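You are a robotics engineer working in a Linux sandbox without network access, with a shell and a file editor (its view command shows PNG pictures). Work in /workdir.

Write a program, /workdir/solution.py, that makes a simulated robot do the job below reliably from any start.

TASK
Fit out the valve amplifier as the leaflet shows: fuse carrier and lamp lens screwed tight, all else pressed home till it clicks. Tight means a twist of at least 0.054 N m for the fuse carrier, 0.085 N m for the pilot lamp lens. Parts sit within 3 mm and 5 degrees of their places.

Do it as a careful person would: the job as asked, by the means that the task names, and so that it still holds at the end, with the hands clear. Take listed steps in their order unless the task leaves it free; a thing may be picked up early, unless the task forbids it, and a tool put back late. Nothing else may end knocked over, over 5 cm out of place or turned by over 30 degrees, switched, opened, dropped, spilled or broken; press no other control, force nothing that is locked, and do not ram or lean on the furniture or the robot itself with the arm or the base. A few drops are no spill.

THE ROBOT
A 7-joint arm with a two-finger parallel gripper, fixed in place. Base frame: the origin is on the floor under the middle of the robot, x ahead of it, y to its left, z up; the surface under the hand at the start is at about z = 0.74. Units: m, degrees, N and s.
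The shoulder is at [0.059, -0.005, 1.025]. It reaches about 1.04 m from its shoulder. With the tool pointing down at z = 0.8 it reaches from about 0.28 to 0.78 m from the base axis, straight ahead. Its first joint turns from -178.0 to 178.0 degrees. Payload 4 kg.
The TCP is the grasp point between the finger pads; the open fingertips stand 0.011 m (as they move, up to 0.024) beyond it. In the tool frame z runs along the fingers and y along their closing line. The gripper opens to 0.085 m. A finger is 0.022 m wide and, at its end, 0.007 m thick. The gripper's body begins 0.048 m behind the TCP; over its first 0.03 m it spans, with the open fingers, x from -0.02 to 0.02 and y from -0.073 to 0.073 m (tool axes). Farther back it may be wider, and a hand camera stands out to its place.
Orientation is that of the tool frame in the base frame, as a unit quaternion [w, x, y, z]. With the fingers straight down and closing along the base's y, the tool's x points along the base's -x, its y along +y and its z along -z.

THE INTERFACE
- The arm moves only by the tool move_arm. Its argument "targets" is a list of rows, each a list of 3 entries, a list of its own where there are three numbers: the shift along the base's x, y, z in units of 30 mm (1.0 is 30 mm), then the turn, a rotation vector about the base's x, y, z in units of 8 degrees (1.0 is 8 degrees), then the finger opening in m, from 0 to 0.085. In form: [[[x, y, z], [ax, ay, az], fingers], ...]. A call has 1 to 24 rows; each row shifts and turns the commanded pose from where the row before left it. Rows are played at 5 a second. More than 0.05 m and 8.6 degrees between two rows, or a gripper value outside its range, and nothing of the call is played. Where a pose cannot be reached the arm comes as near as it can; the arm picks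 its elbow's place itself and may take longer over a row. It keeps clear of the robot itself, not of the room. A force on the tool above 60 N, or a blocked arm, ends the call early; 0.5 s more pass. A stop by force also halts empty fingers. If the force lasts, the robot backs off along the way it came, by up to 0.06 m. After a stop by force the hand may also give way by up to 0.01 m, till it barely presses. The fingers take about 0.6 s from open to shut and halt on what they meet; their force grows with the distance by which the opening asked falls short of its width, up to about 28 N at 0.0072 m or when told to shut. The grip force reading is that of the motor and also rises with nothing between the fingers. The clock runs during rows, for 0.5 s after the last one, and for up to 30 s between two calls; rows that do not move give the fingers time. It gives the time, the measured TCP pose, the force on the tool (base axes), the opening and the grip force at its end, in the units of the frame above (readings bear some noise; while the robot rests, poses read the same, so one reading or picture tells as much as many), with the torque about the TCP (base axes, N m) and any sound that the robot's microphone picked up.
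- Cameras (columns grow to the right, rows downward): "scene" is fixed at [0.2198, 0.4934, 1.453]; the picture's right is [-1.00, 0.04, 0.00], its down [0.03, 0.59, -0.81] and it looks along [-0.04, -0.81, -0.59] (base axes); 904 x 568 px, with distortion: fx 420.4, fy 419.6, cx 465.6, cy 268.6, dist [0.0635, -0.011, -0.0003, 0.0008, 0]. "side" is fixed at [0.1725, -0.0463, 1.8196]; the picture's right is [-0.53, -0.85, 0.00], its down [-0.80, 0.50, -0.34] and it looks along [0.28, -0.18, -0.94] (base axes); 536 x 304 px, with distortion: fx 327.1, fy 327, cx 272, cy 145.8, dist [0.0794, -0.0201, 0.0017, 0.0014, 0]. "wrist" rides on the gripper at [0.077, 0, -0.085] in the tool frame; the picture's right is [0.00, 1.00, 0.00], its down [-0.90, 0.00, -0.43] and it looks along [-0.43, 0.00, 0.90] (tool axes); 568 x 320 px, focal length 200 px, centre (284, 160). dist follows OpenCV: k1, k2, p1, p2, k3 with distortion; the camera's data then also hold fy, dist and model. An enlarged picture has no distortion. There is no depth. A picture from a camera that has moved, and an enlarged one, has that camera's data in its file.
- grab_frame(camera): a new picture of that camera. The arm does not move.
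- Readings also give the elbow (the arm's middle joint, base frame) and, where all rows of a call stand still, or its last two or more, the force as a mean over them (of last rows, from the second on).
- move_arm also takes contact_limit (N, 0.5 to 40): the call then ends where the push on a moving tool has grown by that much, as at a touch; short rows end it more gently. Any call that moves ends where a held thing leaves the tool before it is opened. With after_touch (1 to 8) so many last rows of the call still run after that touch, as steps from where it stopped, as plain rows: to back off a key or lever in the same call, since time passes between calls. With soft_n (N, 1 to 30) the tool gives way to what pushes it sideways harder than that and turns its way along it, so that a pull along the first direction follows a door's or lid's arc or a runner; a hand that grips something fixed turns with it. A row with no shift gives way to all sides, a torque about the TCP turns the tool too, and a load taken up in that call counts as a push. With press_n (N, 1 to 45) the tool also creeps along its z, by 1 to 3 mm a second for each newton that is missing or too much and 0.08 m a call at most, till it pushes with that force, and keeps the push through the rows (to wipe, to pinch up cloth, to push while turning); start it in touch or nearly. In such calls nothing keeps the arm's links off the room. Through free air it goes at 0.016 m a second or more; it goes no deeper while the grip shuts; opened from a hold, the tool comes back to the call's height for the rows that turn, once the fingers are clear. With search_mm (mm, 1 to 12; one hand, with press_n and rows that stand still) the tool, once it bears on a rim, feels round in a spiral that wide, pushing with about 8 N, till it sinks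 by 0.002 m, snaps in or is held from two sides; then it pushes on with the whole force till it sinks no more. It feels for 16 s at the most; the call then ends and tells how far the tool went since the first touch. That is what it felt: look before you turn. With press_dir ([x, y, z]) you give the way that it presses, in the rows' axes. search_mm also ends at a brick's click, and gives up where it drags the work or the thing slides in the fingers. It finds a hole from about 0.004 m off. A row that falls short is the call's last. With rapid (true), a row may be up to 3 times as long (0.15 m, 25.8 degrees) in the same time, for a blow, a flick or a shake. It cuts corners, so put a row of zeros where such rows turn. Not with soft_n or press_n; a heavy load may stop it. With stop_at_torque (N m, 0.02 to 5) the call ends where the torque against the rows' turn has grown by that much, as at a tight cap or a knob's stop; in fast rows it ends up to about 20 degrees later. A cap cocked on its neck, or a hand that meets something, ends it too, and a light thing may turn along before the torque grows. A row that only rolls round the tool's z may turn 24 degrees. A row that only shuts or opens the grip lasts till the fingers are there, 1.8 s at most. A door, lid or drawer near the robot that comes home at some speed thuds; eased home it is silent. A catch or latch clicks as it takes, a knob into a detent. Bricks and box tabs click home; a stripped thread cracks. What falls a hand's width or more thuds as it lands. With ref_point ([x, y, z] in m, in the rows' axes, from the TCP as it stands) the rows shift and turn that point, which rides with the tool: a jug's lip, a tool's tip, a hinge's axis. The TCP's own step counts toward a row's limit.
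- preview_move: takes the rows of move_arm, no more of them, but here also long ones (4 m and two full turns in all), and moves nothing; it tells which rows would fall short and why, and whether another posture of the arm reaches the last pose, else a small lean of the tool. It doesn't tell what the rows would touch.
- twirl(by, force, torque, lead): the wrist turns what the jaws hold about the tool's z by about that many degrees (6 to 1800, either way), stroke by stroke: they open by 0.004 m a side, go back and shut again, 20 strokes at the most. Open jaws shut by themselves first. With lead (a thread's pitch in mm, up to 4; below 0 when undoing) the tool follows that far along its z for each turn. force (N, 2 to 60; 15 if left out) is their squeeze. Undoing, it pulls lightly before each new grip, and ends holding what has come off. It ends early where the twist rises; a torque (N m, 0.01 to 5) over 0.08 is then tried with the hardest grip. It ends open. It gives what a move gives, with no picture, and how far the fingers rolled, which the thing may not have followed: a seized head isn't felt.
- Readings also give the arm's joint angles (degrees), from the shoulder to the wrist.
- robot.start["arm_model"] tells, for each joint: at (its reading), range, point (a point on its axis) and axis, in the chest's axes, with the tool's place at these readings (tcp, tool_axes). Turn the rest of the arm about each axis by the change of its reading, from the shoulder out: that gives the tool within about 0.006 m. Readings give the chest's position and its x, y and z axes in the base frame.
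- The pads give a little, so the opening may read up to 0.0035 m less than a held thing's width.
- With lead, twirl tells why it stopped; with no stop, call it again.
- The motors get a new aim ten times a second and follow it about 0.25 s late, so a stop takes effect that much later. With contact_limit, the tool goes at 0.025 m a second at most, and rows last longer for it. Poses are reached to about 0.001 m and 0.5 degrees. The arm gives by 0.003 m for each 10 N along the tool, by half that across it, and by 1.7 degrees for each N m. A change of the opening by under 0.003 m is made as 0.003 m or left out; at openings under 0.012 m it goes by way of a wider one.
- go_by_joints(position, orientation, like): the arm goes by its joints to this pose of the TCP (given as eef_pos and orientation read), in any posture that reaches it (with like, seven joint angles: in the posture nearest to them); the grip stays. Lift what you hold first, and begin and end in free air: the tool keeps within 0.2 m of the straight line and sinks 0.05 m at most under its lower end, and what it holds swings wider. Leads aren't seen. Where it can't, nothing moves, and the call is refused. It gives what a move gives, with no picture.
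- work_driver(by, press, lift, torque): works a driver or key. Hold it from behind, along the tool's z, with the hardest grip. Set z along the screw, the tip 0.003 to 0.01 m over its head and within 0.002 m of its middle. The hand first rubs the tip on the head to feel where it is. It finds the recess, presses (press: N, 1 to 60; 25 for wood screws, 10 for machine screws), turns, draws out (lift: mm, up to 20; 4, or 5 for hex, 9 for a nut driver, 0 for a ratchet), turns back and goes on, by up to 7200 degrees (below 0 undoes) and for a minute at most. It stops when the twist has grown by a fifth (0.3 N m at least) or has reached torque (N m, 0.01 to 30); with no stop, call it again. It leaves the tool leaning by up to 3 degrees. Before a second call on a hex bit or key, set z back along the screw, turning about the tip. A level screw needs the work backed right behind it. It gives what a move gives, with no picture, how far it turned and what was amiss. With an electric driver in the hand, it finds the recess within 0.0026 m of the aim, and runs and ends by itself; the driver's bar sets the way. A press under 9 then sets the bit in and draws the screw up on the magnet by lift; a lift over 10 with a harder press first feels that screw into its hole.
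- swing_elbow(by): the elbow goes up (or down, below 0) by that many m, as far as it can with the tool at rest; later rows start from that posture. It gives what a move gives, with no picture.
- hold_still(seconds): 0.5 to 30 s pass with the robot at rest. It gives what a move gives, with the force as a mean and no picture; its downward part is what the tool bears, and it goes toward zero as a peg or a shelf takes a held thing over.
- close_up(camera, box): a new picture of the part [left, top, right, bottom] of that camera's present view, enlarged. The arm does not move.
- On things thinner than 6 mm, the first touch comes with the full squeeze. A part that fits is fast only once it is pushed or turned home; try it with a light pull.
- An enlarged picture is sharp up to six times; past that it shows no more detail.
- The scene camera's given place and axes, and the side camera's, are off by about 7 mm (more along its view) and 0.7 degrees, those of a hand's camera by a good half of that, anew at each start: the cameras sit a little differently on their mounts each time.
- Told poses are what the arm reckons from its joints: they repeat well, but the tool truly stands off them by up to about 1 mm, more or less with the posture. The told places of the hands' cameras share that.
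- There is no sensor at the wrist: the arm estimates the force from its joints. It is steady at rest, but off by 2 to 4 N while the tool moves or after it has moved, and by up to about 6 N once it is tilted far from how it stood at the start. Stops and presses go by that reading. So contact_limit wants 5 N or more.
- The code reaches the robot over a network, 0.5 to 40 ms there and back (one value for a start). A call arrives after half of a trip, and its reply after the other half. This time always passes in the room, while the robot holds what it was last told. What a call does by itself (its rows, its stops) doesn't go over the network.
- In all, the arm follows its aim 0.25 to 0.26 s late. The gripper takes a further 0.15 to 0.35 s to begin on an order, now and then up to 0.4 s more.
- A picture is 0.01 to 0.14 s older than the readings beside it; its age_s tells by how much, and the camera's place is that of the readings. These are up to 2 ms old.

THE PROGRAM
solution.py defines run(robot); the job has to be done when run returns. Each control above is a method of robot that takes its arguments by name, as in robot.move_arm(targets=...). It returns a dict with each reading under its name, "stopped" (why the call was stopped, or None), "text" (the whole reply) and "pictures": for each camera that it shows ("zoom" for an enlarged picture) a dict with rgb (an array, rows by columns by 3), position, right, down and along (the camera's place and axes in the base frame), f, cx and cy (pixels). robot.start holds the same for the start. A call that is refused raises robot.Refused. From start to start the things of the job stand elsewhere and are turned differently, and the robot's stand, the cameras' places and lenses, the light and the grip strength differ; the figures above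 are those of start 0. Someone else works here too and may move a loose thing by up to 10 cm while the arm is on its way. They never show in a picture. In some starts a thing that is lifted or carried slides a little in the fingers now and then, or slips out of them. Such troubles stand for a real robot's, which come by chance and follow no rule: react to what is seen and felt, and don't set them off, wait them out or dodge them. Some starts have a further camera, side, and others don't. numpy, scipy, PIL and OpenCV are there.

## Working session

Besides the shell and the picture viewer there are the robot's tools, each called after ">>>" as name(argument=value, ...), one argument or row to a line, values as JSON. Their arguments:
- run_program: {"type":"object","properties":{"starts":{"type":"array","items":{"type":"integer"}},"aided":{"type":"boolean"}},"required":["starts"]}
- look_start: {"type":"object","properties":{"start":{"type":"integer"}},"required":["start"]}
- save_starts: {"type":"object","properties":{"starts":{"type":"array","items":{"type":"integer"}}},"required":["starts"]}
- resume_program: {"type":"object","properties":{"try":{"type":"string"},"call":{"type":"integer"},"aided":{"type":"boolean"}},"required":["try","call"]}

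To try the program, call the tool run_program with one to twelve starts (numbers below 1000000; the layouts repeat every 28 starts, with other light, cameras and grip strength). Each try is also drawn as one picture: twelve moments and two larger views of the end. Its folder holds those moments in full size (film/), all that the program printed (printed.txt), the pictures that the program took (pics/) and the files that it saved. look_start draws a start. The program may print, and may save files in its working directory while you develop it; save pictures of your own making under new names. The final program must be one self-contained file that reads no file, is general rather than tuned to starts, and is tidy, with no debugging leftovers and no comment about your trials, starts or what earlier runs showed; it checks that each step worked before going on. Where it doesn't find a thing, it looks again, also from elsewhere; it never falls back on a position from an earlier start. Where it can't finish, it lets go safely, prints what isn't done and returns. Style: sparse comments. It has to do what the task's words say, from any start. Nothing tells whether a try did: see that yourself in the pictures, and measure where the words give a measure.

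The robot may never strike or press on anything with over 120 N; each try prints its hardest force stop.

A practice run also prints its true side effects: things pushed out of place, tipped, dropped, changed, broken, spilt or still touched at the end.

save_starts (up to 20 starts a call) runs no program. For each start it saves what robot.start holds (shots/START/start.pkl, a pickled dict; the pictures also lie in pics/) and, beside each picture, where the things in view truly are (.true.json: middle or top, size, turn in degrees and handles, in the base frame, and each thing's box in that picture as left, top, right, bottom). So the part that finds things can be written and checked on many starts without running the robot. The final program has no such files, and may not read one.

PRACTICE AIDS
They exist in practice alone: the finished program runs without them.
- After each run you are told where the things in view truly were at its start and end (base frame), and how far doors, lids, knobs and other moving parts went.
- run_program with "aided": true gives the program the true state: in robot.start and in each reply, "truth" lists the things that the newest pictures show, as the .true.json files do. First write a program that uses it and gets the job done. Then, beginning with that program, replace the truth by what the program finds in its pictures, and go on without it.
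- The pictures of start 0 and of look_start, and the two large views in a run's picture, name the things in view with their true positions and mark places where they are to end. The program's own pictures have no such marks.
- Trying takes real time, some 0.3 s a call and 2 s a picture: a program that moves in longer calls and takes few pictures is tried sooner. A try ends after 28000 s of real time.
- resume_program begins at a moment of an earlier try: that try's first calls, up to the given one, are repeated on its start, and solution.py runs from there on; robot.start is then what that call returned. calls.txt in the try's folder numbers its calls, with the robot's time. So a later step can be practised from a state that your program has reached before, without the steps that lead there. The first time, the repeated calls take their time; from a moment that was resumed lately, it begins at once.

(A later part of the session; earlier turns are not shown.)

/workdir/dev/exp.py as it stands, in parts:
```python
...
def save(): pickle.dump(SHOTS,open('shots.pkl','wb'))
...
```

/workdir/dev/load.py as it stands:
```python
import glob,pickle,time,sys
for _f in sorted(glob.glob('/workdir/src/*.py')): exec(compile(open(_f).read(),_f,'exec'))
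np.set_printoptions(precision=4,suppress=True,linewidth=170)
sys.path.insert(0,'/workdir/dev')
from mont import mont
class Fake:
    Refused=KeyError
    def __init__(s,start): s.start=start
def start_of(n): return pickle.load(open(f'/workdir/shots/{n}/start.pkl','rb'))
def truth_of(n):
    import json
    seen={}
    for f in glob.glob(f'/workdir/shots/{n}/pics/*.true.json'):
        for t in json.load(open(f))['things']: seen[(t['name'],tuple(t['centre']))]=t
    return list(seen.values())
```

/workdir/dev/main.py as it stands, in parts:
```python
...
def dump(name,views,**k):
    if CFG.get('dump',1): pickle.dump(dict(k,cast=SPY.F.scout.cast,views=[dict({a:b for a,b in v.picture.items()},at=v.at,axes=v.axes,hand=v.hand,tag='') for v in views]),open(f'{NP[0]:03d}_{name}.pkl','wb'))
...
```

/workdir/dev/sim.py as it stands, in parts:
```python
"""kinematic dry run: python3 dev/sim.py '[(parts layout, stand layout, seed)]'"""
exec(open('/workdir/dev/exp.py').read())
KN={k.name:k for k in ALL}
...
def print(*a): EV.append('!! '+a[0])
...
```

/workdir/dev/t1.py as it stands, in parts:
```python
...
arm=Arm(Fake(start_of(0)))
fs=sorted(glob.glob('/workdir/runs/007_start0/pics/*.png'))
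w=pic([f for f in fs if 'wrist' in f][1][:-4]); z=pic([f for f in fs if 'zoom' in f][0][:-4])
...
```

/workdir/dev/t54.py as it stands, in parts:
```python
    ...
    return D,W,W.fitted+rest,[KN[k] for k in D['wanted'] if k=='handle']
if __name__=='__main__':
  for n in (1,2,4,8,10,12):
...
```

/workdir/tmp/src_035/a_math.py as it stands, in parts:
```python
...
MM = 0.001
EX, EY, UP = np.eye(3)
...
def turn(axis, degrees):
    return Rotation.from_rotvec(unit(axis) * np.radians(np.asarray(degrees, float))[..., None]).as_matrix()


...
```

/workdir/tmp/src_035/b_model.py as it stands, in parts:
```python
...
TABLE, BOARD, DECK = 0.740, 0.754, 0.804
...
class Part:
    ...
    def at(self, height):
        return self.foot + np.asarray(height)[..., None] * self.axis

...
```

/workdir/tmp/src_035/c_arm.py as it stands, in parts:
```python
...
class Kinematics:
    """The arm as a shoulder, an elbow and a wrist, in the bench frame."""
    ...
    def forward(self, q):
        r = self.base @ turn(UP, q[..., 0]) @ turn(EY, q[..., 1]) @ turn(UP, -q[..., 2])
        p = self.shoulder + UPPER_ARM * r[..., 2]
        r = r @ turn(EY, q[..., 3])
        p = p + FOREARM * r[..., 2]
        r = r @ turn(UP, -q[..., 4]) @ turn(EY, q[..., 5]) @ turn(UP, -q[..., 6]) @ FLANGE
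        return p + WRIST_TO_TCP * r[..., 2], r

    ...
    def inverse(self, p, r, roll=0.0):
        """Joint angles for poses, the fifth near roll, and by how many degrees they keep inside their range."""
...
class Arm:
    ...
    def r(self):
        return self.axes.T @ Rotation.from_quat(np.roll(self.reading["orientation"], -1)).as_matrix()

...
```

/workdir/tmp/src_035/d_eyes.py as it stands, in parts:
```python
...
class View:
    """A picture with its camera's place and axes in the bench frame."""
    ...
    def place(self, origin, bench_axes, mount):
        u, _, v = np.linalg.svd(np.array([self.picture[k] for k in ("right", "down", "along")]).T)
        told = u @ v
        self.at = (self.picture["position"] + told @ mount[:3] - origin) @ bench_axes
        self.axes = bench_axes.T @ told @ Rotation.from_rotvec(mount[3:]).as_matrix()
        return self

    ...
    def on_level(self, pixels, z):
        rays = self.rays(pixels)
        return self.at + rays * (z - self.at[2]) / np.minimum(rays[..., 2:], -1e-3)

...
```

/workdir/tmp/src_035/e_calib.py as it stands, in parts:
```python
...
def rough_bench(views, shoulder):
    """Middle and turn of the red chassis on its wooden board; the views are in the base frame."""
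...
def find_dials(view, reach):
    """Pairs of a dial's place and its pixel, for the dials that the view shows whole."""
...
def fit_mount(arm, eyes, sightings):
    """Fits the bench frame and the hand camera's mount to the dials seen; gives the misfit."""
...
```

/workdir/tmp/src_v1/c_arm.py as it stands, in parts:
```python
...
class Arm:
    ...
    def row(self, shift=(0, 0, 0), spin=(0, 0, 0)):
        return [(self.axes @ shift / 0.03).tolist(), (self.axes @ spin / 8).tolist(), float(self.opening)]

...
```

```bash
cd /workdir && cat > dev/t61.py <<'EOF'
"""replay of the calibration from a try's pictures"""
exec(open('/workdir/dev/exp.py').read())
import json,os
from PIL import Image
def pic(f):
    d={k:np.array(v) if isinstance(v,list) else v for k,v in json.load(open(f[:-3]+'json')).items()}; d['rgb']=np.array(Image.open(f).convert('RGB')); return d
class A:
    origin=np.zeros(3); yaw=0.; axes=np.eye(3)
    def set_bench(s,o,y): s.origin,s.yaw,s.axes=o,y,turn(UP,y)
class E: mount=np.zeros(6)
def groups(run):
    F=sorted(glob.glob(run+'/pics/*.png'),key=lambda f:int(os.path.basename(f).split('_')[0])); G=[]
    for i,f in enumerate(F[3:],3):
        if f.endswith('wrist.png') and i+1<len(F) and F[i+1].endswith('scene.png'): G.append([f]+[z for z in F[i+2:i+16] if z.endswith('zoom.png')])
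    return G
SC=[]
def replay(g,v=False):
    a,e=A(),E(); guess=rough_bench([View(pic(g[0]),a)],np.array([0.059,0,1.025])); a.set_bench(*guess); S=[]; err=9
    for f in g[1:]:
        w=View(pic(f),a,e.mount); S.append((w,find_dials(w,0.02)))
        if len(S)%2==0 and sum(len(d) for _,d in S)>=3: err=fit_mount(a,e,S)
    return a,e,S,err,guess
if __name__=='__main__':
  for run in sys.argv[1:]:
    for g in groups(run)[:2]:
        a,e,S,err,guess=replay(g); print(run[-12:],[len(d) for _,d in S],sum(len(d) for _,d in S),round(err*1e3,2),((a.origin-guess[0])*1e3).round(1),round(a.yaw-guess[1],1),(e.mount*1e3).round(1),flush=True)
EOF
python3 dev/t61.py runs/035_start2020 runs/035_start271828 runs/035_start2001; python3 - <<'EOF'
from PIL import Image
import glob
F=sorted(glob.glob('/workdir/runs/035_start2020/pics/0[0-3]*_zoom.png'))[:14]
o=Image.new('RGB',(1600,900))
for i,f in enumerate(F): o.paste(Image.open(f).resize((400,225)),(i%4*400,i//4*225))
o.save('/workdir/tmp/a.png')
EOF
```

```text
35_start2020 [3, 3, 4, 4, 3, 3, 4, 3, 5, 5, 3, 3, 4, 3] 50 0.6 [ 1.4 -0.6  0.5] -1.2 [ 1.3  1.8 -1.1 -2.9 -7.3 10. ]
35_start2020 [3, 3, 4, 4, 3, 3, 4, 3, 5, 5, 3, 3, 4, 3] 50 0.51 [-3.7  4.2  0.1] -1.2 [ 1.8  2.3 -0.8 -1.5 -8.1  9.5]
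_start271828 [3, 3, 4, 4, 3, 3, 3, 3, 5, 5, 3, 3, 4, 3] 49 0.23 [-7.2 -4.5 -0.2] 1.0 [ 4.5  0.4  3.3 -3.1  6.1  3.9]
35_start2001 [3, 3, 4, 4, 3, 3, 4, 3, 5, 5, 3, 3, 4, 3] 50 0.21 [0.9 2.4 0.9] -0.9 [ 0.1  2.  -3.6  0.6 -1.9 -1.9]
```

View /workdir/tmp/a.png

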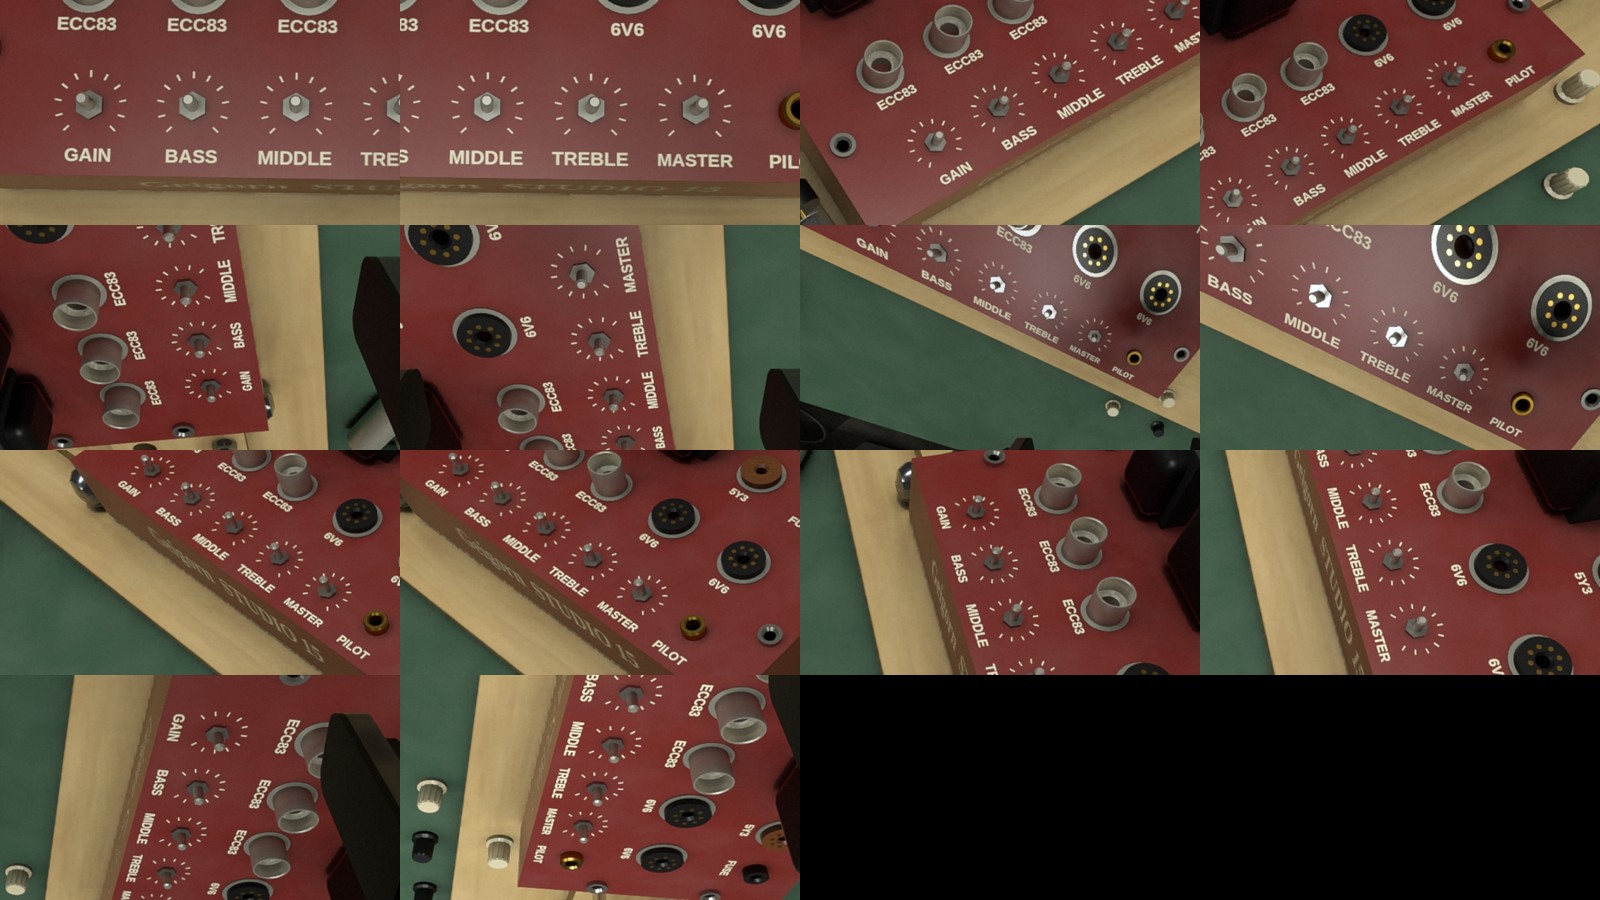

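```bash
cd /workdir && cat > dev/t62.py <<'EOF'
import sys; ARG=sys.argv[1:]; __name__='x'; exec(open('/workdir/dev/t61.py').read())
R=sorted(glob.glob('/workdir/runs/02[89]_*')+glob.glob('/workdir/runs/030_*')+glob.glob('/workdir/runs/035_*'))
out={}
for run in R[int(ARG[0])::2]:
    try: a,e,S,err,guess=replay(groups(run)[0])
    except Exception as x: print(run,repr(x)[:50]); continue
    res=[np.array([(w.on_level(px,DECK)-d)[:2]/MM for (w,ds) in S[i:i+2] for d,px in ds]).reshape(-1,2) for i in range(0,len(S),2)]
    out[run]=(a.origin,a.yaw,e.mount,[({k:v for k,v in w.picture.items() if k!='rgb'},ds) for w,ds in S])
    print(run[14:],sum(len(d) for _,d in S),round(err*1e3,2),' '.join(f"{r.mean(0)[0]:.1f},{r.mean(0)[1]:.1f}" for r in res if len(r)),'| in',round(np.sqrt(np.mean(np.vstack([r-r.mean(0) for r in res if len(r)])**2)),2),flush=True)
pickle.dump(out,open(f'/workdir/tmp/cal62_{ARG[0]}.pkl','wb'))
EOF
(OMP_NUM_THREADS=1 python3 dev/t62.py 0 > tmp/a.txt 2>&1 &  OMP_NUM_THREADS=1 python3 dev/t62.py 1 > tmp/b.txt 2>&1; wait); cat tmp/a.txt tmp/b.txt | sort -k3 -n -r | cut -c1-130
```

```text
035_start2020 50 0.6 -0.3,-0.5 0.2,0.1 0.2,-0.2 0.2,0.2 -0.2,0.2 0.5,-1.6 0.1,0.2 | in 0.4
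029_start123 47 0.34 -0.3,0.5 -0.1,0.1 -0.1,-0.2 -0.0,-0.2 0.2,-0.0 0.2,0.6 -0.0,-0.2 | in 0.23
029_start121 51 0.33 0.3,0.1 -0.1,0.0 -0.0,0.1 -0.1,-0.2 0.1,-0.0 -0.1,0.8 -0.1,-0.1 | in 0.24
028_start123 49 0.33 -0.5,0.2 -0.0,0.1 -0.2,-0.1 0.0,-0.2 0.2,-0.0 0.2,0.4 -0.1,-0.2 | in 0.25
030_start1033 50 0.32 0.6,-0.0 0.1,0.0 -0.6,0.4 -0.1,-0.0 0.1,-0.1 -0.1,0.3 -0.1,-0.4 | in 0.18
028_start128 48 0.32 -0.4,-0.3 0.1,-0.0 0.4,-0.0 0.1,0.2 -0.1,0.1 -0.1,-0.4 0.2,0.3 | in 0.22
028_start121 49 0.32 0.2,0.0 -0.1,0.0 -0.1,0.1 -0.1,-0.2 0.1,-0.0 -0.1,0.7 -0.1,-0.2 | in 0.24
030_start400022 49 0.31 -0.5,0.0 -0.1,0.1 0.3,-0.7 -0.1,-0.0 0.0,0.2 0.2,-0.3 0.1,0.2 | in 0.17
030_start1008 50 0.29 -0.6,0.0 0.1,0.1 -0.2,-0.2 0.1,0.3 0.0,0.1 0.1,-0.6 0.1,0.0 | in 0.13
035_start31415 50 0.28 -0.1,-0.5 0.0,0.0 0.2,-0.0 0.1,0.1 -0.2,0.1 0.0,-0.3 0.1,0.2 | in 0.21
030_start1027 50 0.27 -0.2,0.3 -0.0,0.2 -0.3,-0.5 -0.0,0.0 0.1,0.1 0.4,-0.3 -0.0,-0.1 | in 0.16
029_start125 49 0.26 -0.1,-0.2 0.1,-0.1 -0.0,0.2 0.1,0.3 -0.1,0.0 -0.1,-0.4 0.0,0.2 | in 0.2
028_start125 49 0.25 -0.2,-0.2 0.1,-0.1 -0.0,0.2 0.2,0.3 -0.1,-0.0 -0.1,-0.2 0.0,0.1 | in 0.2
035_start271828 49 0.23 -0.5,0.2 0.2,0.1 -0.2,-0.1 0.1,0.1 -0.0,0.0 0.4,-0.5 -0.1,0.0 | in 0.05
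035_start2010 50 0.23 0.4,-0.2 -0.0,-0.1 0.2,0.1 -0.0,-0.0 -0.2,0.0 -0.0,-0.1 0.0,0.3 | in 0.16
030_start654322 49 0.22 0.0,-0.4 0.1,0.0 -0.0,0.1 0.1,0.2 -0.1,-0.0 -0.1,-0.0 0.0,0.0 | in 0.18
028_start120 49 0.22 0.2,0.0 -0.1,-0.0 0.1,-0.1 -0.2,-0.1 -0.2,0.1 0.2,-0.1 0.1,0.2 | in 0.18
035_start2001 50 0.21 0.4,-0.3 -0.2,-0.0 0.3,0.1 -0.2,-0.1 -0.0,0.0 -0.2,0.2 0.1,0.1 | in 0.1
035_start2003 50 0.2 0.3,-0.1 -0.2,-0.0 0.3,0.0 -0.3,-0.4 0.1,0.1 -0.1,0.2 0.0,0.0 | in 0.09
028_start118 48 0.2 -0.3,0.1 0.1,-0.0 -0.2,-0.0 0.1,0.0 0.0,0.1 0.1,-0.5 -0.1,0.1 | in 0.14
035_start2022 50 0.19 -0.0,0.1 -0.1,0.0 0.0,-0.3 -0.0,0.1 -0.0,0.1 0.1,-0.3 0.1,0.2 | in 0.14
028_start104 49 0.19 -0.2,0.2 -0.0,0.1 -0.1,-0.2 -0.1,-0.2 0.1,-0.0 0.2,0.3 -0.1,-0.2 | in 0.11
035_start2017 49 0.18 0.1,0.2 0.0,0.0 -0.2,0.1 -0.0,-0.2 0.1,-0.1 0.0,0.3 -0.2,-0.2 | in 0.1
035_start2013 50 0.17 0.0,0.0 -0.2,-0.0 0.4,-0.1 -0.2,-0.2 -0.0,0.1 -0.0,-0.0 0.1,0.2 | in 0.06
030_start999990 50 0.16 0.1,-0.1 -0.1,-0.1 0.3,0.1 -0.1,-0.1 -0.1,0.1 -0.0,-0.1 0.0,0.4 | in 0.08
030_start5024 51 0.16 0.1,-0.1 -0.0,0.0 -0.1,0.1 0.1,0.0 -0.0,-0.0 -0.1,0.1 -0.0,-0.0 | in 0.14
028_start115 50 0.15 0.3,0.2 -0.0,-0.2 0.0,0.1 -0.1,-0.1 -0.1,0.0 -0.0,-0.3 -0.1,0.2 | in 0.05
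035_start577215 50 0.14 0.0,-0.1 -0.0,-0.1 0.1,0.1 0.1,0.1 -0.1,-0.0 -0.1,-0.1 0.1,0.2 | in 0.1
035_start2006 49 0.14 0.0,0.4 -0.0,-0.0 -0.0,-0.0 -0.1,-0.2 0.1,-0.0 0.1,0.1 -0.1,-0.1 | in 0.08
030_start800010 50 0.13 -0.1,0.1 -0.0,0.0 -0.0,-0.2 0.0,-0.0 -0.0,0.1 0.2,-0.2 -0.0,0.0 | in 0.08
035_start2024 50 0.12 0.1,0.2 0.0,0.0 -0.2,0.0 0.0,-0.0 0.0,-0.1 0.0,0.0 -0.1,-0.1 | in 0.08
028_start127 50 0.11 0.0,0.1 0.0,-0.1 -0.0,0.1 -0.0,-0.0 0.0,-0.1 -0.1,0.4 0.0,-0.1 | in 0.05
030_start900027 50 0.1 -0.1,-0.2 0.1,0.0 -0.0,-0.0 0.0,0.1 -0.0,0.0 0.0,-0.1 0.0,0.1 | in 0.07
030_start1029 50 0.1 0.1,0.0 -0.0,0.1 -0.1,-0.0 -0.0,-0.0 0.1,-0.0 0.0,0.1 -0.0,-0.1 | in 0.07
028_start122 50 0.1 0.1,-0.1 -0.0,-0.0 -0.0,0.1 0.1,0.2 -0.0,-0.0 -0.1,-0.0 0.0,-0.0 | in 0.07
028_start119 49 0.1 0.0,0.0 -0.1,-0.1 0.2,0.0 0.0,-0.0 -0.0,0.0 -0.1,-0.1 0.0,0.2 | in 0.05
028_start117 50 0.09 -0.1,-0.0 0.0,0.0 -0.0,-0.0 -0.0,-0.0 0.0,0.0 0.1,0.0 0.0,-0.0 | in 0.08
030_start250001 48 0.08 -0.0,-0.1 0.0,-0.0 0.1,0.0 0.1,0.0 -0.1,0.0 -0.0,-0.1 0.0,0.1 | in 0.06
030_start123456 50 0.07 0.0,0.0 0.1,-0.0 -0.1,0.1 0.0,0.0 0.0,-0.0 -0.1,-0.1 -0.0,-0.0 | in 0.05
```

```bash
cd /workdir && cat > dev/t63.py <<'EOF'
import sys; __name__='x'; exec(open('/workdir/dev/t61.py').read())
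C={**pickle.load(open('/workdir/tmp/cal62_0.pkl','rb')),**pickle.load(open('/workdir/tmp/cal62_1.pkl','rb'))}
def load(run):
    o,y,m,S=C[run]; a,e=A(),E(); a.set_bench(o,y); e.mount=m
    return a,e,[(View(dict(p,rgb=np.zeros((320,568,3))),a,m),ds) for p,ds in S]
if 'v' in sys.argv:
  for run in ('035_start2020','029_start123','029_start121'):
    a,e,S=load('/workdir/runs/'+run); print(run,(e.mount*1e3).round(1),(a.origin*1e3).round(1))
    for i in range(0,len(S),2):
        D=np.array([d for w,ds in S[i:i+2] for d,px in ds]); R=np.array([(w.on_level(px,DECK)-d)[:2]/MM for w,ds in S[i:i+2] for d,px in ds])
        c=np.polyfit(D[:,0],R,1); print('  slope per mille',c[0].round(1),'rest',(R-D[:,:1]*c[0]-c[1]).std(0).round(2))
EOF
python3 dev/t63.py v; sed -n 1,167p src/c_arm.py
```

```text
035_start2020 [ 1.3  1.8 -1.1 -2.9 -7.3 10. ] [ 580.4 -350.6    0.5]
  slope per mille [-5.1 -0.5] rest [0.07 0.  ]
  slope per mille [11.2 -0.5] rest [0.09 0.04]
  slope per mille [-18.3   2.6] rest [0.14 0.02]
  slope per mille [-8.3 -2.2] rest [0.09 0.01]
  slope per mille [-3.1 -1.8] rest [0.04 0.03]
  slope per mille [-7.6 -1.6] rest [0.04 0.01]
  slope per mille [1.3 1. ] rest [0.03 0.04]
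029_start123 [ 1.6 -2.1  2.1 -7.2  0.1 -4.1] [ 582.8 -350.1   -0.7]
  slope per mille [7.2 1.5] rest [0.06 0.  ]
  slope per mille [-1.4  2.2] rest [0.06 0.01]
  slope per mille [ 8.6 -0.3] rest [0.03 0.02]
  slope per mille [6.  1.3] rest [0.03 0.02]
  slope per mille [4.7 0.8] rest [0.03 0.02]
  slope per mille [5.9 0.9] rest [0.02 0.02]
  slope per mille [ 0.1 -1.1] rest [0.04 0.04]
029_start121 [-3.4 -2.7  8.2 -8.8  1.2 -3.6] [ 584.6 -346.9    0.3]
  slope per mille [3.3 0.6] rest [0.05 0.03]
  slope per mille [-5.6  0.3] rest [0.08 0.02]
  slope per mille [12.3 -0.6] rest [0.1  0.01]
  slope per mille [4.1 0.7] rest [0.04 0.01]
  slope per mille [1.4 0.5] rest [0.07 0.03]
  slope per mille [5.4 0.2] rest [0.03 0.01]
  slope per mille [2.  0.4] rest [0.05 0.02]
# ---------------------------------------------------------------- arm

UPPER_ARM, FOREARM, WRIST_TO_TCP = 0.4208, 0.3144, 0.3095
JOINT_LOW = np.array([-175, -126, -175, 2, -175, -117, -175])
JOINT_HIGH = np.array([175, 126, 175, 145, 175, 117, 175])
JOINT_MARGIN = np.array([15, 10, 10, 12, 12, 6, 12])
FLANGE = np.diag([-1.0, -1.0, 1.0])
FULL_OPEN = 0.085
STILL = np.zeros(3), np.zeros(3)


class Kinematics:
    """The arm as a shoulder, an elbow and a wrist, in the bench frame."""

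    def __init__(self, shoulder, yaw):
        self.shoulder = shoulder
        self.base = turn(UP, yaw)

    def forward(self, q):
        r = self.base @ turn(UP, q[..., 0]) @ turn(EY, q[..., 1]) @ turn(UP, -q[..., 2])
        p = self.shoulder + UPPER_ARM * r[..., 2]
        r = r @ turn(EY, q[..., 3])
        p = p + FOREARM * r[..., 2]
        r = r @ turn(UP, -q[..., 4]) @ turn(EY, q[..., 5]) @ turn(UP, -q[..., 6]) @ FLANGE
        return p + WRIST_TO_TCP * r[..., 2], r

    def elbow(self, q):
        return self.shoulder + UPPER_ARM * (self.base @ turn(UP, q[..., 0]) @ turn(EY, q[..., 1]))[..., 2]

    def inverse(self, p, r, roll=0.0):
        """Joint angles for poses, the fifth near roll, and by how many degrees they keep inside their range."""
        w = (p - WRIST_TO_TCP * r[..., 2] - self.shoulder) @ self.base
        d = np.linalg.norm(w, axis=-1)
        bend = (d ** 2 - UPPER_ARM ** 2 - FOREARM ** 2) / (2 * UPPER_ARM * FOREARM)
        q4 = np.arccos(np.clip(bend, -1, 1))
        q2 = np.arccos(w[..., 2] / d) - np.arctan2(FOREARM * np.sin(q4), UPPER_ARM + FOREARM * np.cos(q4))
        forearm = self.base @ turn(UP, bearing(w)) @ turn(EY, np.degrees(q2 + q4))
        hand = np.swapaxes(forearm, -1, -2) @ r @ FLANGE
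        side = np.where(np.abs(wrap(bearing(hand[..., 2]) + roll)) > 101, -1.0, 1.0)
        q5 = -np.arctan2(side * hand[..., 1, 2], side * hand[..., 0, 2])
        q6 = side * np.arccos(np.clip(hand[..., 2, 2], -1, 1))
        q7 = -np.arctan2(side * hand[..., 2, 1], -side * hand[..., 2, 0])
        q = np.degrees(np.stack([np.radians(bearing(w)), q2, 0 * q2, q4, q5, q6, q7], -1))
        room = (np.minimum(q - JOINT_LOW, JOINT_HIGH - q) - JOINT_MARGIN).min(-1)
        return q, room - 100 * np.maximum(bend - 1, 0)

    def room_beside(self, p, r, q):
        """The room at poses close to those of q; none if the wrist would have to swing round."""
        near, room = self.inverse(p, r)
        return np.where(np.abs(near - q).max(-1) < 60, room, -90)


class Arm:
    """The robot's controls, with poses in the bench frame."""

    def __init__(self, robot):
        self.robot = robot
        self.reading = robot.start
        self.opening = FULL_OPEN
        self.snapped = False
        self.load = None  # the held part, in the tool frame
        self.origin, self.axes = np.zeros(3), np.eye(3)
        self.offset = np.zeros(3)  # of the hand's own reckoning from the camera's
        self.aim = self.p, self.r
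        self.set_bench(np.zeros(3), 0.0)

    def set_bench(self, origin, yaw):
        p, r = self.origin + self.axes @ self.aim[0], self.axes @ self.aim[1]
        self.origin, self.yaw, self.axes = np.asarray(origin, float), yaw, turn(UP, yaw)
        self.aim = (p - self.origin) @ self.axes, self.axes.T @ r
        start = self.robot.start
        points = np.array(start["arm_model"]["point"])
        shoulder = np.array(start["chest position"]) + [points[0, 0], points[0, 1], points[1, 2]]
        self.kin = Kinematics((shoulder - self.origin) @ self.axes, -yaw)

    @property
    def p(self):
        return (np.array(self.reading["eef_pos"]) - self.origin) @ self.axes - self.offset

    @property
    def r(self):
        return self.axes.T @ Rotation.from_quat(np.roll(self.reading["orientation"], -1)).as_matrix()

    @property
    def q(self):
        return np.array(self.reading["joint angles"])

    @property
    def force(self):
        return np.array(self.reading.get("mean force", self.reading["force"])) @ self.axes

    @property
    def width(self):
        return self.reading["width"]

    def learn(self, p):
        """Takes note that a seat has drawn the tool to where the camera puts p."""
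        change = 0.5 * (self.p - p).clip(-0.002, 0.002) * [1, 1, 0]
        self.offset = self.offset + change
        self.aim = self.aim[0] - change, self.aim[1]

    def ask(self, name, **arguments):
        try:
            reply = getattr(self.robot, name)(**arguments)
        except self.robot.Refused as refusal:
            raise Trouble(f"{name} was refused: {refusal}") from refusal
        self.snapped |= any(line.startswith("heard") and "snap" in line for line in reply["text"].split("\n"))
        return reply

    def call(self, name, **arguments):
        self.reading = self.ask(name, **arguments)
        self.sync()
        return self.reading

    def sync(self):
        """Takes the measured pose for the commanded one, as it is in free air."""
        self.aim = self.p, self.r

    def play(self, steps, **options):
        """Plays (shift, turn) steps from the commanded pose; tells why they ended early, if they did."""
        for i in range(0, len(steps), 24):
            p, r = self.aim
            rows = []
            for shift, spin in steps[i:i + 24]:
                rows.append([(self.axes @ shift / 0.03).tolist(), (self.axes @ spin / 8).tolist(), float(self.opening)])
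                p, r = p + shift, Rotation.from_rotvec(spin, degrees=True).as_matrix() @ r
            reply = self.call("move_arm", targets=rows, **options)
            if self.load is not None and self.width < 0.004:
                kind, self.load = self.load.kind, None
                raise Lost(f"the {kind.name} slipped out")
            if reply["stopped"] or "out of reach" in reply["text"]:
                return reply["stopped"] or "out of reach"
            if "press_n" not in options:
                self.aim = p, r
        return None

    def follow(self, legs, rest=1, **options):
        """Plays legs of poses and a step length one after the other, easing in and out of each."""
        steps, (p, r) = [], self.aim
        for poses, step in legs:
            ps, rs = (np.array(x) for x in zip((p, r), *poses))
            spins = rotvec(rs[1:] @ np.swapaxes(rs[:-1], 1, 2))
            cost = np.maximum(np.linalg.norm(np.diff(ps, axis=0), axis=1) / step, np.linalg.norm(spins, axis=1) / 8.2)
            marks = np.r_[0, np.cumsum(cost + 1e-9)]
            paces = np.r_[0.5, np.ones(int(marks[-1])), 0.5] if marks[-1] > 0.5 else np.ones(1)
            for s in np.cumsum(paces) / paces.sum() * marks[-1]:
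                i = min(np.searchsorted(marks, s) - 1, len(cost) - 1)
                t = (s - marks[i]) / (marks[i + 1] - marks[i])
                p_next = ps[i] + t * (ps[i + 1] - ps[i])
                r_next = Rotation.from_rotvec(t * spins[i], degrees=True).as_matrix() @ rs[i]
                steps.append((p_next - p, rotvec(r_next @ r.T)))
                p, r = p_next, r_next
        return self.play(steps + [STILL] * rest, **options)

    def line(self, p, r=None, step=0.01, **options):
        return self.follow([([(p, self.aim[1] if r is None else r)], step)], **options)

    def fingers(self, opening):
        self.opening = min(opening, FULL_OPEN)
        self.play([STILL])

    def by_joints(self, p, r):
        quaternion = np.roll(Rotation.from_matrix(self.axes @ r).as_quat(), 1)
        return self.call("go_by_joints", position=(self.origin + self.axes @ p).tolist(),
                         orientation=quaternion.tolist(), like=self.kin.inverse(p, r)[0].tolist())
```

```bash
cd /workdir && cat > dev/t64.py <<'EOF'
import sys; ARG=sys.argv[1:]; sys.argv=sys.argv[:1]; exec(open('/workdir/dev/t63.py').read())
F0=200.
def model(S,x,f0):
    out=[]
    for w,ds in S:
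        if not ds: continue
        R=turn(UP,np.degrees(x[3]))@Rotation.from_rotvec([x[10],x[11],0]).as_matrix(); w.place(x[:3],R,x[4:10])
        D=np.array([d for d,_ in ds]); xy=(np.array([p for _,p in ds])-w.centre)/w.focal
        xy=xy*(1+x[12]+x[15]*(xy**2).sum(1,keepdims=True))+x[13:15]
        ray=np.c_[xy,np.ones(len(xy))]@w.axes.T
        out.append(((w.at+ray*(DECK-w.at[2])/ray[:,2:]-D)[:,:2]/MM).ravel())
    return np.concatenate(out)
sets={'base':[],'tilt':[10,11],'focal':[12],'pp':[13,14],'f+pp':[12,13,14],'k1':[15],'all':[10,11,12,13,14,15]}
for run in sorted(C):
    if not any(k in run for k in ('2020','029_start12','1033','400022','1008','31415','654322','5024','2010','028_start128','028_start120')): continue
    a,e,S=load(run); row=[]
    for name,extra in sets.items():
        idx=list(range(10))+extra; x0=np.r_[a.origin,np.radians(a.yaw),e.mount,np.zeros(6)]
        def fn(y):
            x=x0.copy(); x[idx]=y; return np.r_[x[4:7]/0.005*0.1,x[7:10]/0.007*0.1,x[2]/0.001*0.1,model(S,x,0)]
        r=least_squares(fn,x0[idx],x_scale=0.001); row.append(f"{name} {np.sqrt(np.mean(r.fun[7:]**2)):.2f}"+(f"{(r.x[10:]*1e3).round().astype(int).tolist()}" if name in('tilt','focal','f+pp') else ''))
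    print(run[14:].replace('_start','s'),' '.join(row),flush=True)
EOF
python3 dev/t64.py
```

```text
028s120 base 0.22 tilt 0.17[-2, -3] focal 0.21[-5] pp 0.21 f+pp 0.20[-4, -2, 0] k1 0.22 all 0.13
028s128 base 0.31 tilt 0.29[25, -3] focal 0.30[-3] pp 0.30 f+pp 0.30[-3, -2, -9] k1 0.30 all 0.27
029s121 base 0.33 tilt 0.30[23, 3] focal 0.32[2] pp 0.32 f+pp 0.32[2, 1, 9] k1 0.31 all 0.28
029s123 base 0.34 tilt 0.31[20, 3] focal 0.33[3] pp 0.33 f+pp 0.33[3, 2, 9] k1 0.33 all 0.29
029s125 base 0.25 tilt 0.23[-5, -2] focal 0.25[0] pp 0.25 f+pp 0.25[-1, 1, -5] k1 0.25 all 0.21
030s1008 base 0.28 tilt 0.28[24, 0] focal 0.28[1] pp 0.28 f+pp 0.28[1, -1, -3] k1 0.28 all 0.26
030s1033 base 0.32 tilt 0.28[35, 3] focal 0.29[7] pp 0.30 f+pp 0.28[7, 2, -3] k1 0.31 all 0.25
030s400022 base 0.30 tilt 0.28[38, -2] focal 0.30[-3] pp 0.27 f+pp 0.27[-2, -4, 7] k1 0.29 all 0.23
030s5024 base 0.15 tilt 0.14[-6, 2] focal 0.14[-3] pp 0.15 f+pp 0.14[-3, 2, -1] k1 0.15 all 0.10
030s654322 base 0.22 tilt 0.20[-3, -2] focal 0.22[-2] pp 0.21 f+pp 0.20[-2, 2, -4] k1 0.22 all 0.17
035s2010 base 0.23 tilt 0.19[-4, -3] focal 0.22[-5] pp 0.22 f+pp 0.21[-4, -2, -2] k1 0.23 all 0.15
035s2020 base 0.57 tilt 0.50[59, -6] focal 0.55[-9] pp 0.56 f+pp 0.54[-9, -3, -9] k1 0.53 all 0.45
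035s31415 base 0.28 tilt 0.24[16, -3] focal 0.26[-6] pp 0.27 f+pp 0.26[-5, -1, -3] k1 0.27 all 0.21
```

```bash
cd /workdir && cat > dev/t65.py <<'EOF'
import sys; ARG=sys.argv[1:]; sys.argv=sys.argv[:1]; exec(open('/workdir/dev/t63.py').read())
def model(S,x,T,Q):
    out=[]
    for i,(w,ds) in enumerate(S):
        if not ds: continue
        w.place(x[:3],turn(UP,np.degrees(x[3])),x[4:10]); w.at=w.at+T[i//2]; w.axes=Rotation.from_rotvec(Q[i//2]).as_matrix()@w.axes
        D=np.array([d for d,_ in ds]); out.append(((w.on_level(np.array([p for _,p in ds]),DECK)-D)[:,:2]/MM).ravel())
    return np.concatenate(out)
for run in sorted(C):
    if not any(k in run for k in ('2020','029_start12','1033','400022','1008','271828','123456')): continue
    a,e,S=load(run); print(run[14:],'old',(a.origin*1e3).round(1),(e.mount*1e3).round(1))
    for st,sq in ((0.7e-3,1e-6),(0.7e-3,1.5e-3)):
        def fn(y):
            return np.r_[y[4:7]/0.004*0.06,y[7:10]/0.007*0.06,y[2]/0.001*0.06,y[10:31]/st*0.06,y[31:]/sq*0.06,model(S,y,y[10:31].reshape(7,3),y[31:].reshape(7,3))]
        r=least_squares(fn,np.r_[a.origin,np.radians(a.yaw),e.mount,np.zeros(42)],x_scale=0.001); y=r.x
        print('    ',f"{np.sqrt(np.mean(r.fun[49:]**2)):.2f}",(y[:3]*1e3).round(1),(y[4:10]*1e3).round(1),'T',(np.linalg.norm(y[10:31].reshape(7,3),axis=1)*1e3).round(1),'Q',(np.linalg.norm(y[31:].reshape(7,3),axis=1)*1e3).round(1) if sq>1e-5 else '')
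EOF
python3 dev/t65.py
```

```text
029_start121 old [ 584.6 -346.9    0.3] [-3.4 -2.7  8.2 -8.8  1.2 -3.6]
     0.05 [ 583.9 -347.5    0.2] [-3.3 -2.2  9.3 -7.5  1.7 -3.1] T [0.5 1.9 1.8 0.6 0.2 0.9 0.9] Q 
     0.03 [ 583.7 -347.6    0.3] [-3.6 -1.8  9.3 -6.1  2.9 -2.4] T [0.2 0.7 0.4 0.4 0.2 0.7 0.5] Q [1.  1.6 2.1 1.4 1.1 2.  1.9]
029_start123 old [ 582.8 -350.1   -0.7] [ 1.6 -2.1  2.1 -7.2  0.1 -4.1]
     0.04 [ 582.3 -350.7   -0.8] [ 1.  -2.4  3.4 -8.1  2.6 -2. ] T [1.1 1.  1.6 0.3 1.2 0.5 0.7] Q 
     0.02 [ 582.2 -350.5   -0.6] [ 1.1 -2.   3.5 -6.7  2.6 -2.8] T [0.7 0.5 0.4 0.3 0.4 0.3 0.4] Q [1.4 1.6 0.9 0.8 1.5 1.2 2. ]
029_start125 old [490.8 508.5   0.5] [ 1.8 -3.2 -0.6 -1.1 -9.6 -2.3]
     0.03 [490.4 509.    0.6] [ 1.2 -3.4 -1.7 -1.7 -8.8 -0.9] T [0.5 1.4 1.4 0.5 0.4 0.3 1.1] Q 
     0.02 [490.4 509.3   0.6] [ 1.2 -3.6 -1.8 -2.5 -8.9 -2.5] T [0.3 0.7 0.4 0.2 0.4 0.3 0.6] Q [0.7 1.7 1.4 1.  1.1 0.8 1.7]
030_start1008 old [ 579.8 -349.3   -0.2] [-0.8  1.2  4.5  4.2 -0.9  9.2]
     0.04 [ 580.3 -349.    -0. ] [-1.2  0.5  4.   2.3 -0.1  9.2] T [0.7 0.9 0.7 0.8 0.9 0.9 0.5] Q 
     0.03 [ 580.4 -348.8    0.2] [-1.1  0.5  4.1  2.1 -0.2  7.5] T [0.4 0.6 0.2 0.5 0.5 0.8 0.4] Q [0.5 0.5 1.6 1.1 1.3 1.2 0.3]
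030_start1033 old [ 547.7 -383.7    0.3] [-0.2 -1.3 -3.6  0.7 -6.   1.6]
     0.03 [ 547.3 -384.2    0.3] [-0.9 -0.8 -3.4  2.2 -3.2  1.5] T [0.4 0.6 1.3 0.7 0.1 0.6 0.8] Q 
     0.02 [ 547.3 -384.2    0.2] [-1.  -0.7 -3.4  2.4 -2.6  1.6] T [0.3 0.2 0.3 0.5 0.2 0.3 0.2] Q [0.6 0.6 2.3 1.5 0.3 1.2 1.1]
030_start123456 old [ 581.4 -347.5   -0. ] [  0.8   1.9  -6.1  11.7 -10.5  -5.7]
     0.03 [ 581.5 -347.4   -0.1] [ 0.4  1.8 -5.9 11.7 -9.4 -5.6] T [0.1 0.3 0.3 0.1 0.2 0.1 0.2] Q 
     0.03 [ 581.5 -347.4   -0.1] [ 0.3  1.8 -5.9 11.5 -9.1 -5.4] T [0.1 0.3 0.2 0.1 0.2 0.1 0.1] Q [0.1 0.2 0.3 0.7 0.4 0.2 0.4]
030_start400022 old [ 510.5 -422.5   -0.8] [ 0.5 -0.2 -0.5  9.6 -6.1 -5.4]
     0.04 [ 511.  -421.9   -0.7] [-0.5 -0.7 -0.6  8.1 -4.4 -3.9] T [0.8 1.2 1.4 0.3 1.2 1.  1.2] Q 
     0.02 [ 510.9 -421.7   -0.6] [-0.4 -0.8 -0.5  7.8 -4.8 -4.8] T [0.6 0.6 0.5 0.3 0.5 0.6 0.5] Q [0.3 1.4 2.6 1.5 1.2 1.5 1. ]
035_start2020 old [ 580.4 -350.6    0.5] [ 1.3  1.8 -1.1 -2.9 -7.3 10. ]
     0.06 [ 581.7 -349.1    0.4] [  2.    1.1  -2.2  -4.8 -10.3   5.6] T [1.  3.1 3.  1.2 0.7 1.6 2.2] Q 
     0.03 [ 581.9 -349.2    0.1] [  2.1   0.6  -2.2  -6.2 -11.    6.6] T [0.7 1.5 0.8 0.7 0.3 1.1 0.9] Q [1.2 3.  3.5 3.2 1.5 2.3 3.5]
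035_start271828 old [ 581.8 -349.5   -0.2] [ 4.5  0.4  3.3 -3.1  6.1  3.9]
     0.02 [ 581.9 -349.3   -0.1] [ 4.7  0.4  3.4 -3.   5.4  2.2] T [0.5 0.4 0.3 0.2 0.3 0.5 0.4] Q 
     0.02 [ 581.8 -349.4   -0.1] [ 4.7  0.5  3.4 -2.8  5.5  3. ] T [0.4 0.2 0.1 0.2 0.2 0.4 0.2] Q [0.5 0.3 0.4 0.3 0.3 0.4 0.4]
```

```bash
cd /workdir && cat > dev/t66.py <<'EOF'
import sys; ARG=sys.argv[1:]; sys.argv=sys.argv[:1]; exec(open('/workdir/dev/t63.py').read())
st=start_of(0); w=st['pictures']['wrist']; r0=Rotation.from_quat(np.roll(st['orientation'],-1)).as_matrix()
CAT=(np.array(w['position'])-st['eef_pos'])@r0; CAX=r0.T@np.array([w['right'],w['down'],w['along']]).T
pts=np.array(st['arm_model']['point']); SH=np.array(st['chest position'])+[pts[0,0],pts[0,1],pts[1,2]]
def shoulder_of(run):
    n=int(run.split('start')[1]); s=start_of(n%28) if os.path.exists(f'/workdir/shots/{n%28}') else st
    pts=np.array(s['arm_model']['point']); return np.array(s['chest position'])+[pts[0,0],pts[0,1],pts[1,2]]
def prep(run):
    a,e,S=load(run); K=Kinematics(shoulder_of(run),0); out=[]
    for w,ds in S:
        if not ds: continue
        u,_,v=np.linalg.svd(np.array([w.picture[k] for k in('right','down','along')]).T); r=u@v@CAX.T; p=w.picture['position']-r@CAT
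        out.append((w,ds,K.inverse(p,r)[0]))
    return a,e,K,out
def model(K,S,x,dq,sag=0):
    out=[]
    for w,ds,q in S:
        p0,r0=K.forward(q); p1,r1=K.forward(q+np.degrees(dq)); R=r1@r0.T
        w.place(np.zeros(3),np.eye(3),x[4:10]); at=p1+R@(w.at-p0); B=turn(UP,np.degrees(x[3])); w.at=(at-x[:3])@B; w.axes=B.T@R@w.axes
        D=np.array([d for d,_ in ds]); out.append(((w.on_level(np.array([p for _,p in ds]),DECK)-D)[:,:2]/MM).ravel())
    return np.concatenate(out)
if __name__=='x' and ARG:
  for run in sorted(C):
    if not any(k in run for k in ('2020','029_start12','028_start12','1033','400022','1008','271828','123456','31415')): continue
    a,e,K,S=prep(run)
    def fn(y): return np.r_[y[4:7]/0.004*0.06,y[7:10]/0.007*0.06,y[2]/0.001*0.06,y[10:]/0.002*0.06,model(K,S,y,y[10:])]
    x0=np.r_[a.origin,np.radians(a.yaw),e.mount,np.zeros(7)]; r=least_squares(fn,x0,x_scale=0.001); y=r.x
    print(run[14:].replace('_start','s'),f"{np.sqrt(np.mean(fn(x0)[14:]**2)):.2f} -> {np.sqrt(np.mean(r.fun[14:]**2)):.2f}",(y[:3]*1e3).round(1),round(np.degrees(y[3]),2),(y[4:10]*1e3).round(1),(y[10:]*1e3).round(1))
EOF
python3 dev/t66.py 1
```

```text
028s120 0.22 -> 0.08 [ 581.6 -349.2    0.1] -134.91 [ 1.6 -2.1 10.1 -6.1 -2.5  3.9] [-0.  -1.9 -1.5  2.2 -0.2 -3.  -0.4]
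028s121 0.32 -> 0.10 [ 582.6 -348.9    1.2] -135.11 [-3.7 -1.7  8.7 -5.8  2.5  0.9] [ 0.  -1.5  2.5  0.1  1.1  1.2  0.1]
028s122 0.10 -> 0.07 [ 545.7 -384.    -0.5] -135.02 [ 4.1  0.4 -3.4  1.4  2.7  0.7] [ 0.   1.4  0.5 -0.4 -0.5 -0.7 -0. ]
028s123 0.33 -> 0.08 [ 580.7 -350.2    2.3] -135.01 [ 0.7 -1.3  1.6 -6.8  2.8 -0.9] [ 0.  -1.9  0.7  0.3  0.8  3.4  0.2]
028s125 0.25 -> 0.14 [490.5 509.7  -1.4] -44.95 [  2.1  -3.8  -0.8  -2.5 -10.9  -5.4] [-0.   3.  -0.4 -0.5 -1.  -2.2 -0. ]
028s127 0.11 -> 0.08 [ 582.8 -348.8   -0.6] -135.06 [ 3.3  1.2 -2.5  0.2  0.8 -3.8] [ 0.   0.5  0.6  0.4  0.2 -0.6  0.2]
028s128 0.32 -> 0.11 [ 510.6 -419.9   -0.6] -134.93 [-2.3 -0.5  1.5 -0.3 -3.5  4.6] [ 0.   2.8 -1.1 -3.6 -1.3  1.6 -0.4]
029s121 0.33 -> 0.09 [ 582.5 -349.     1.3] -135.14 [-3.7 -1.7  8.8 -5.6  2.5  1.4] [ 0.  -2.2  2.5  0.7  1.2  1.   0.1]
029s123 0.34 -> 0.11 [ 580.8 -350.2    1.1] -135.04 [ 0.7 -1.5  2.5 -6.5  2.8 -0.7] [ 0.  -2.2  0.8  1.8  0.7  2.   0.1]
029s125 0.26 -> 0.14 [490.1 510.   -1.3] -44.91 [  2.   -3.8  -1.   -2.8 -10.5  -5.6] [-0.   2.9 -0.8 -0.5 -1.  -2.1  0. ]
030s1008 0.29 -> 0.08 [ 580.8 -347.3   -0.3] -134.88 [-1.3  0.7  4.   1.2  0.2  4.8] [-0.   3.5 -1.9 -2.3 -0.9  1.8 -0.3]
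030s1033 0.32 -> 0.14 [ 547.1 -384.4   -0.4] -135.02 [-1.  -0.7 -3.4  2.9 -2.9  5.5] [-0.   1.1 -0.3  0.5  1.9 -1.1 -0.5]
030s123456 0.07 -> 0.07 [ 581.5 -347.3   -0.1] -134.97 [  0.7   1.9  -6.1  11.6 -10.2  -5.5] [ 0.   0.2 -0.4 -0.   0.2 -0.   0. ]
030s400022 0.31 -> 0.14 [ 511.9 -420.5    1.1] -134.86 [-0.1 -0.5 -1.1  7.3 -4.9 -7.1] [-0.  -0.5 -3.  -2.4 -0.2  3.6  0.4]
035s2020 0.60 -> 0.10 [ 584.4 -346.9    0.5] -134.63 [ 2.   0.2 -2.3 -7.4 -9.8  1.8] [ 0.  -0.1 -5.2 -1.  -1.5 -0.9 -0.5]
035s271828 0.23 -> 0.13 [ 582.2 -348.1    0.9] -134.82 [ 4.1  0.3  3.  -4.3  6.9  2.3] [ 0.  -0.6 -1.5 -0.1 -0.3  1.5 -0. ]
035s31415 0.28 -> 0.08 [ 547.3 -385.2   -0.2] -134.89 [ 1.3 -0.2 -5.3  6.6  1.3 -7.8] [ 0.   0.2 -0.7 -1.2 -1.  -0.6  0.6]
```

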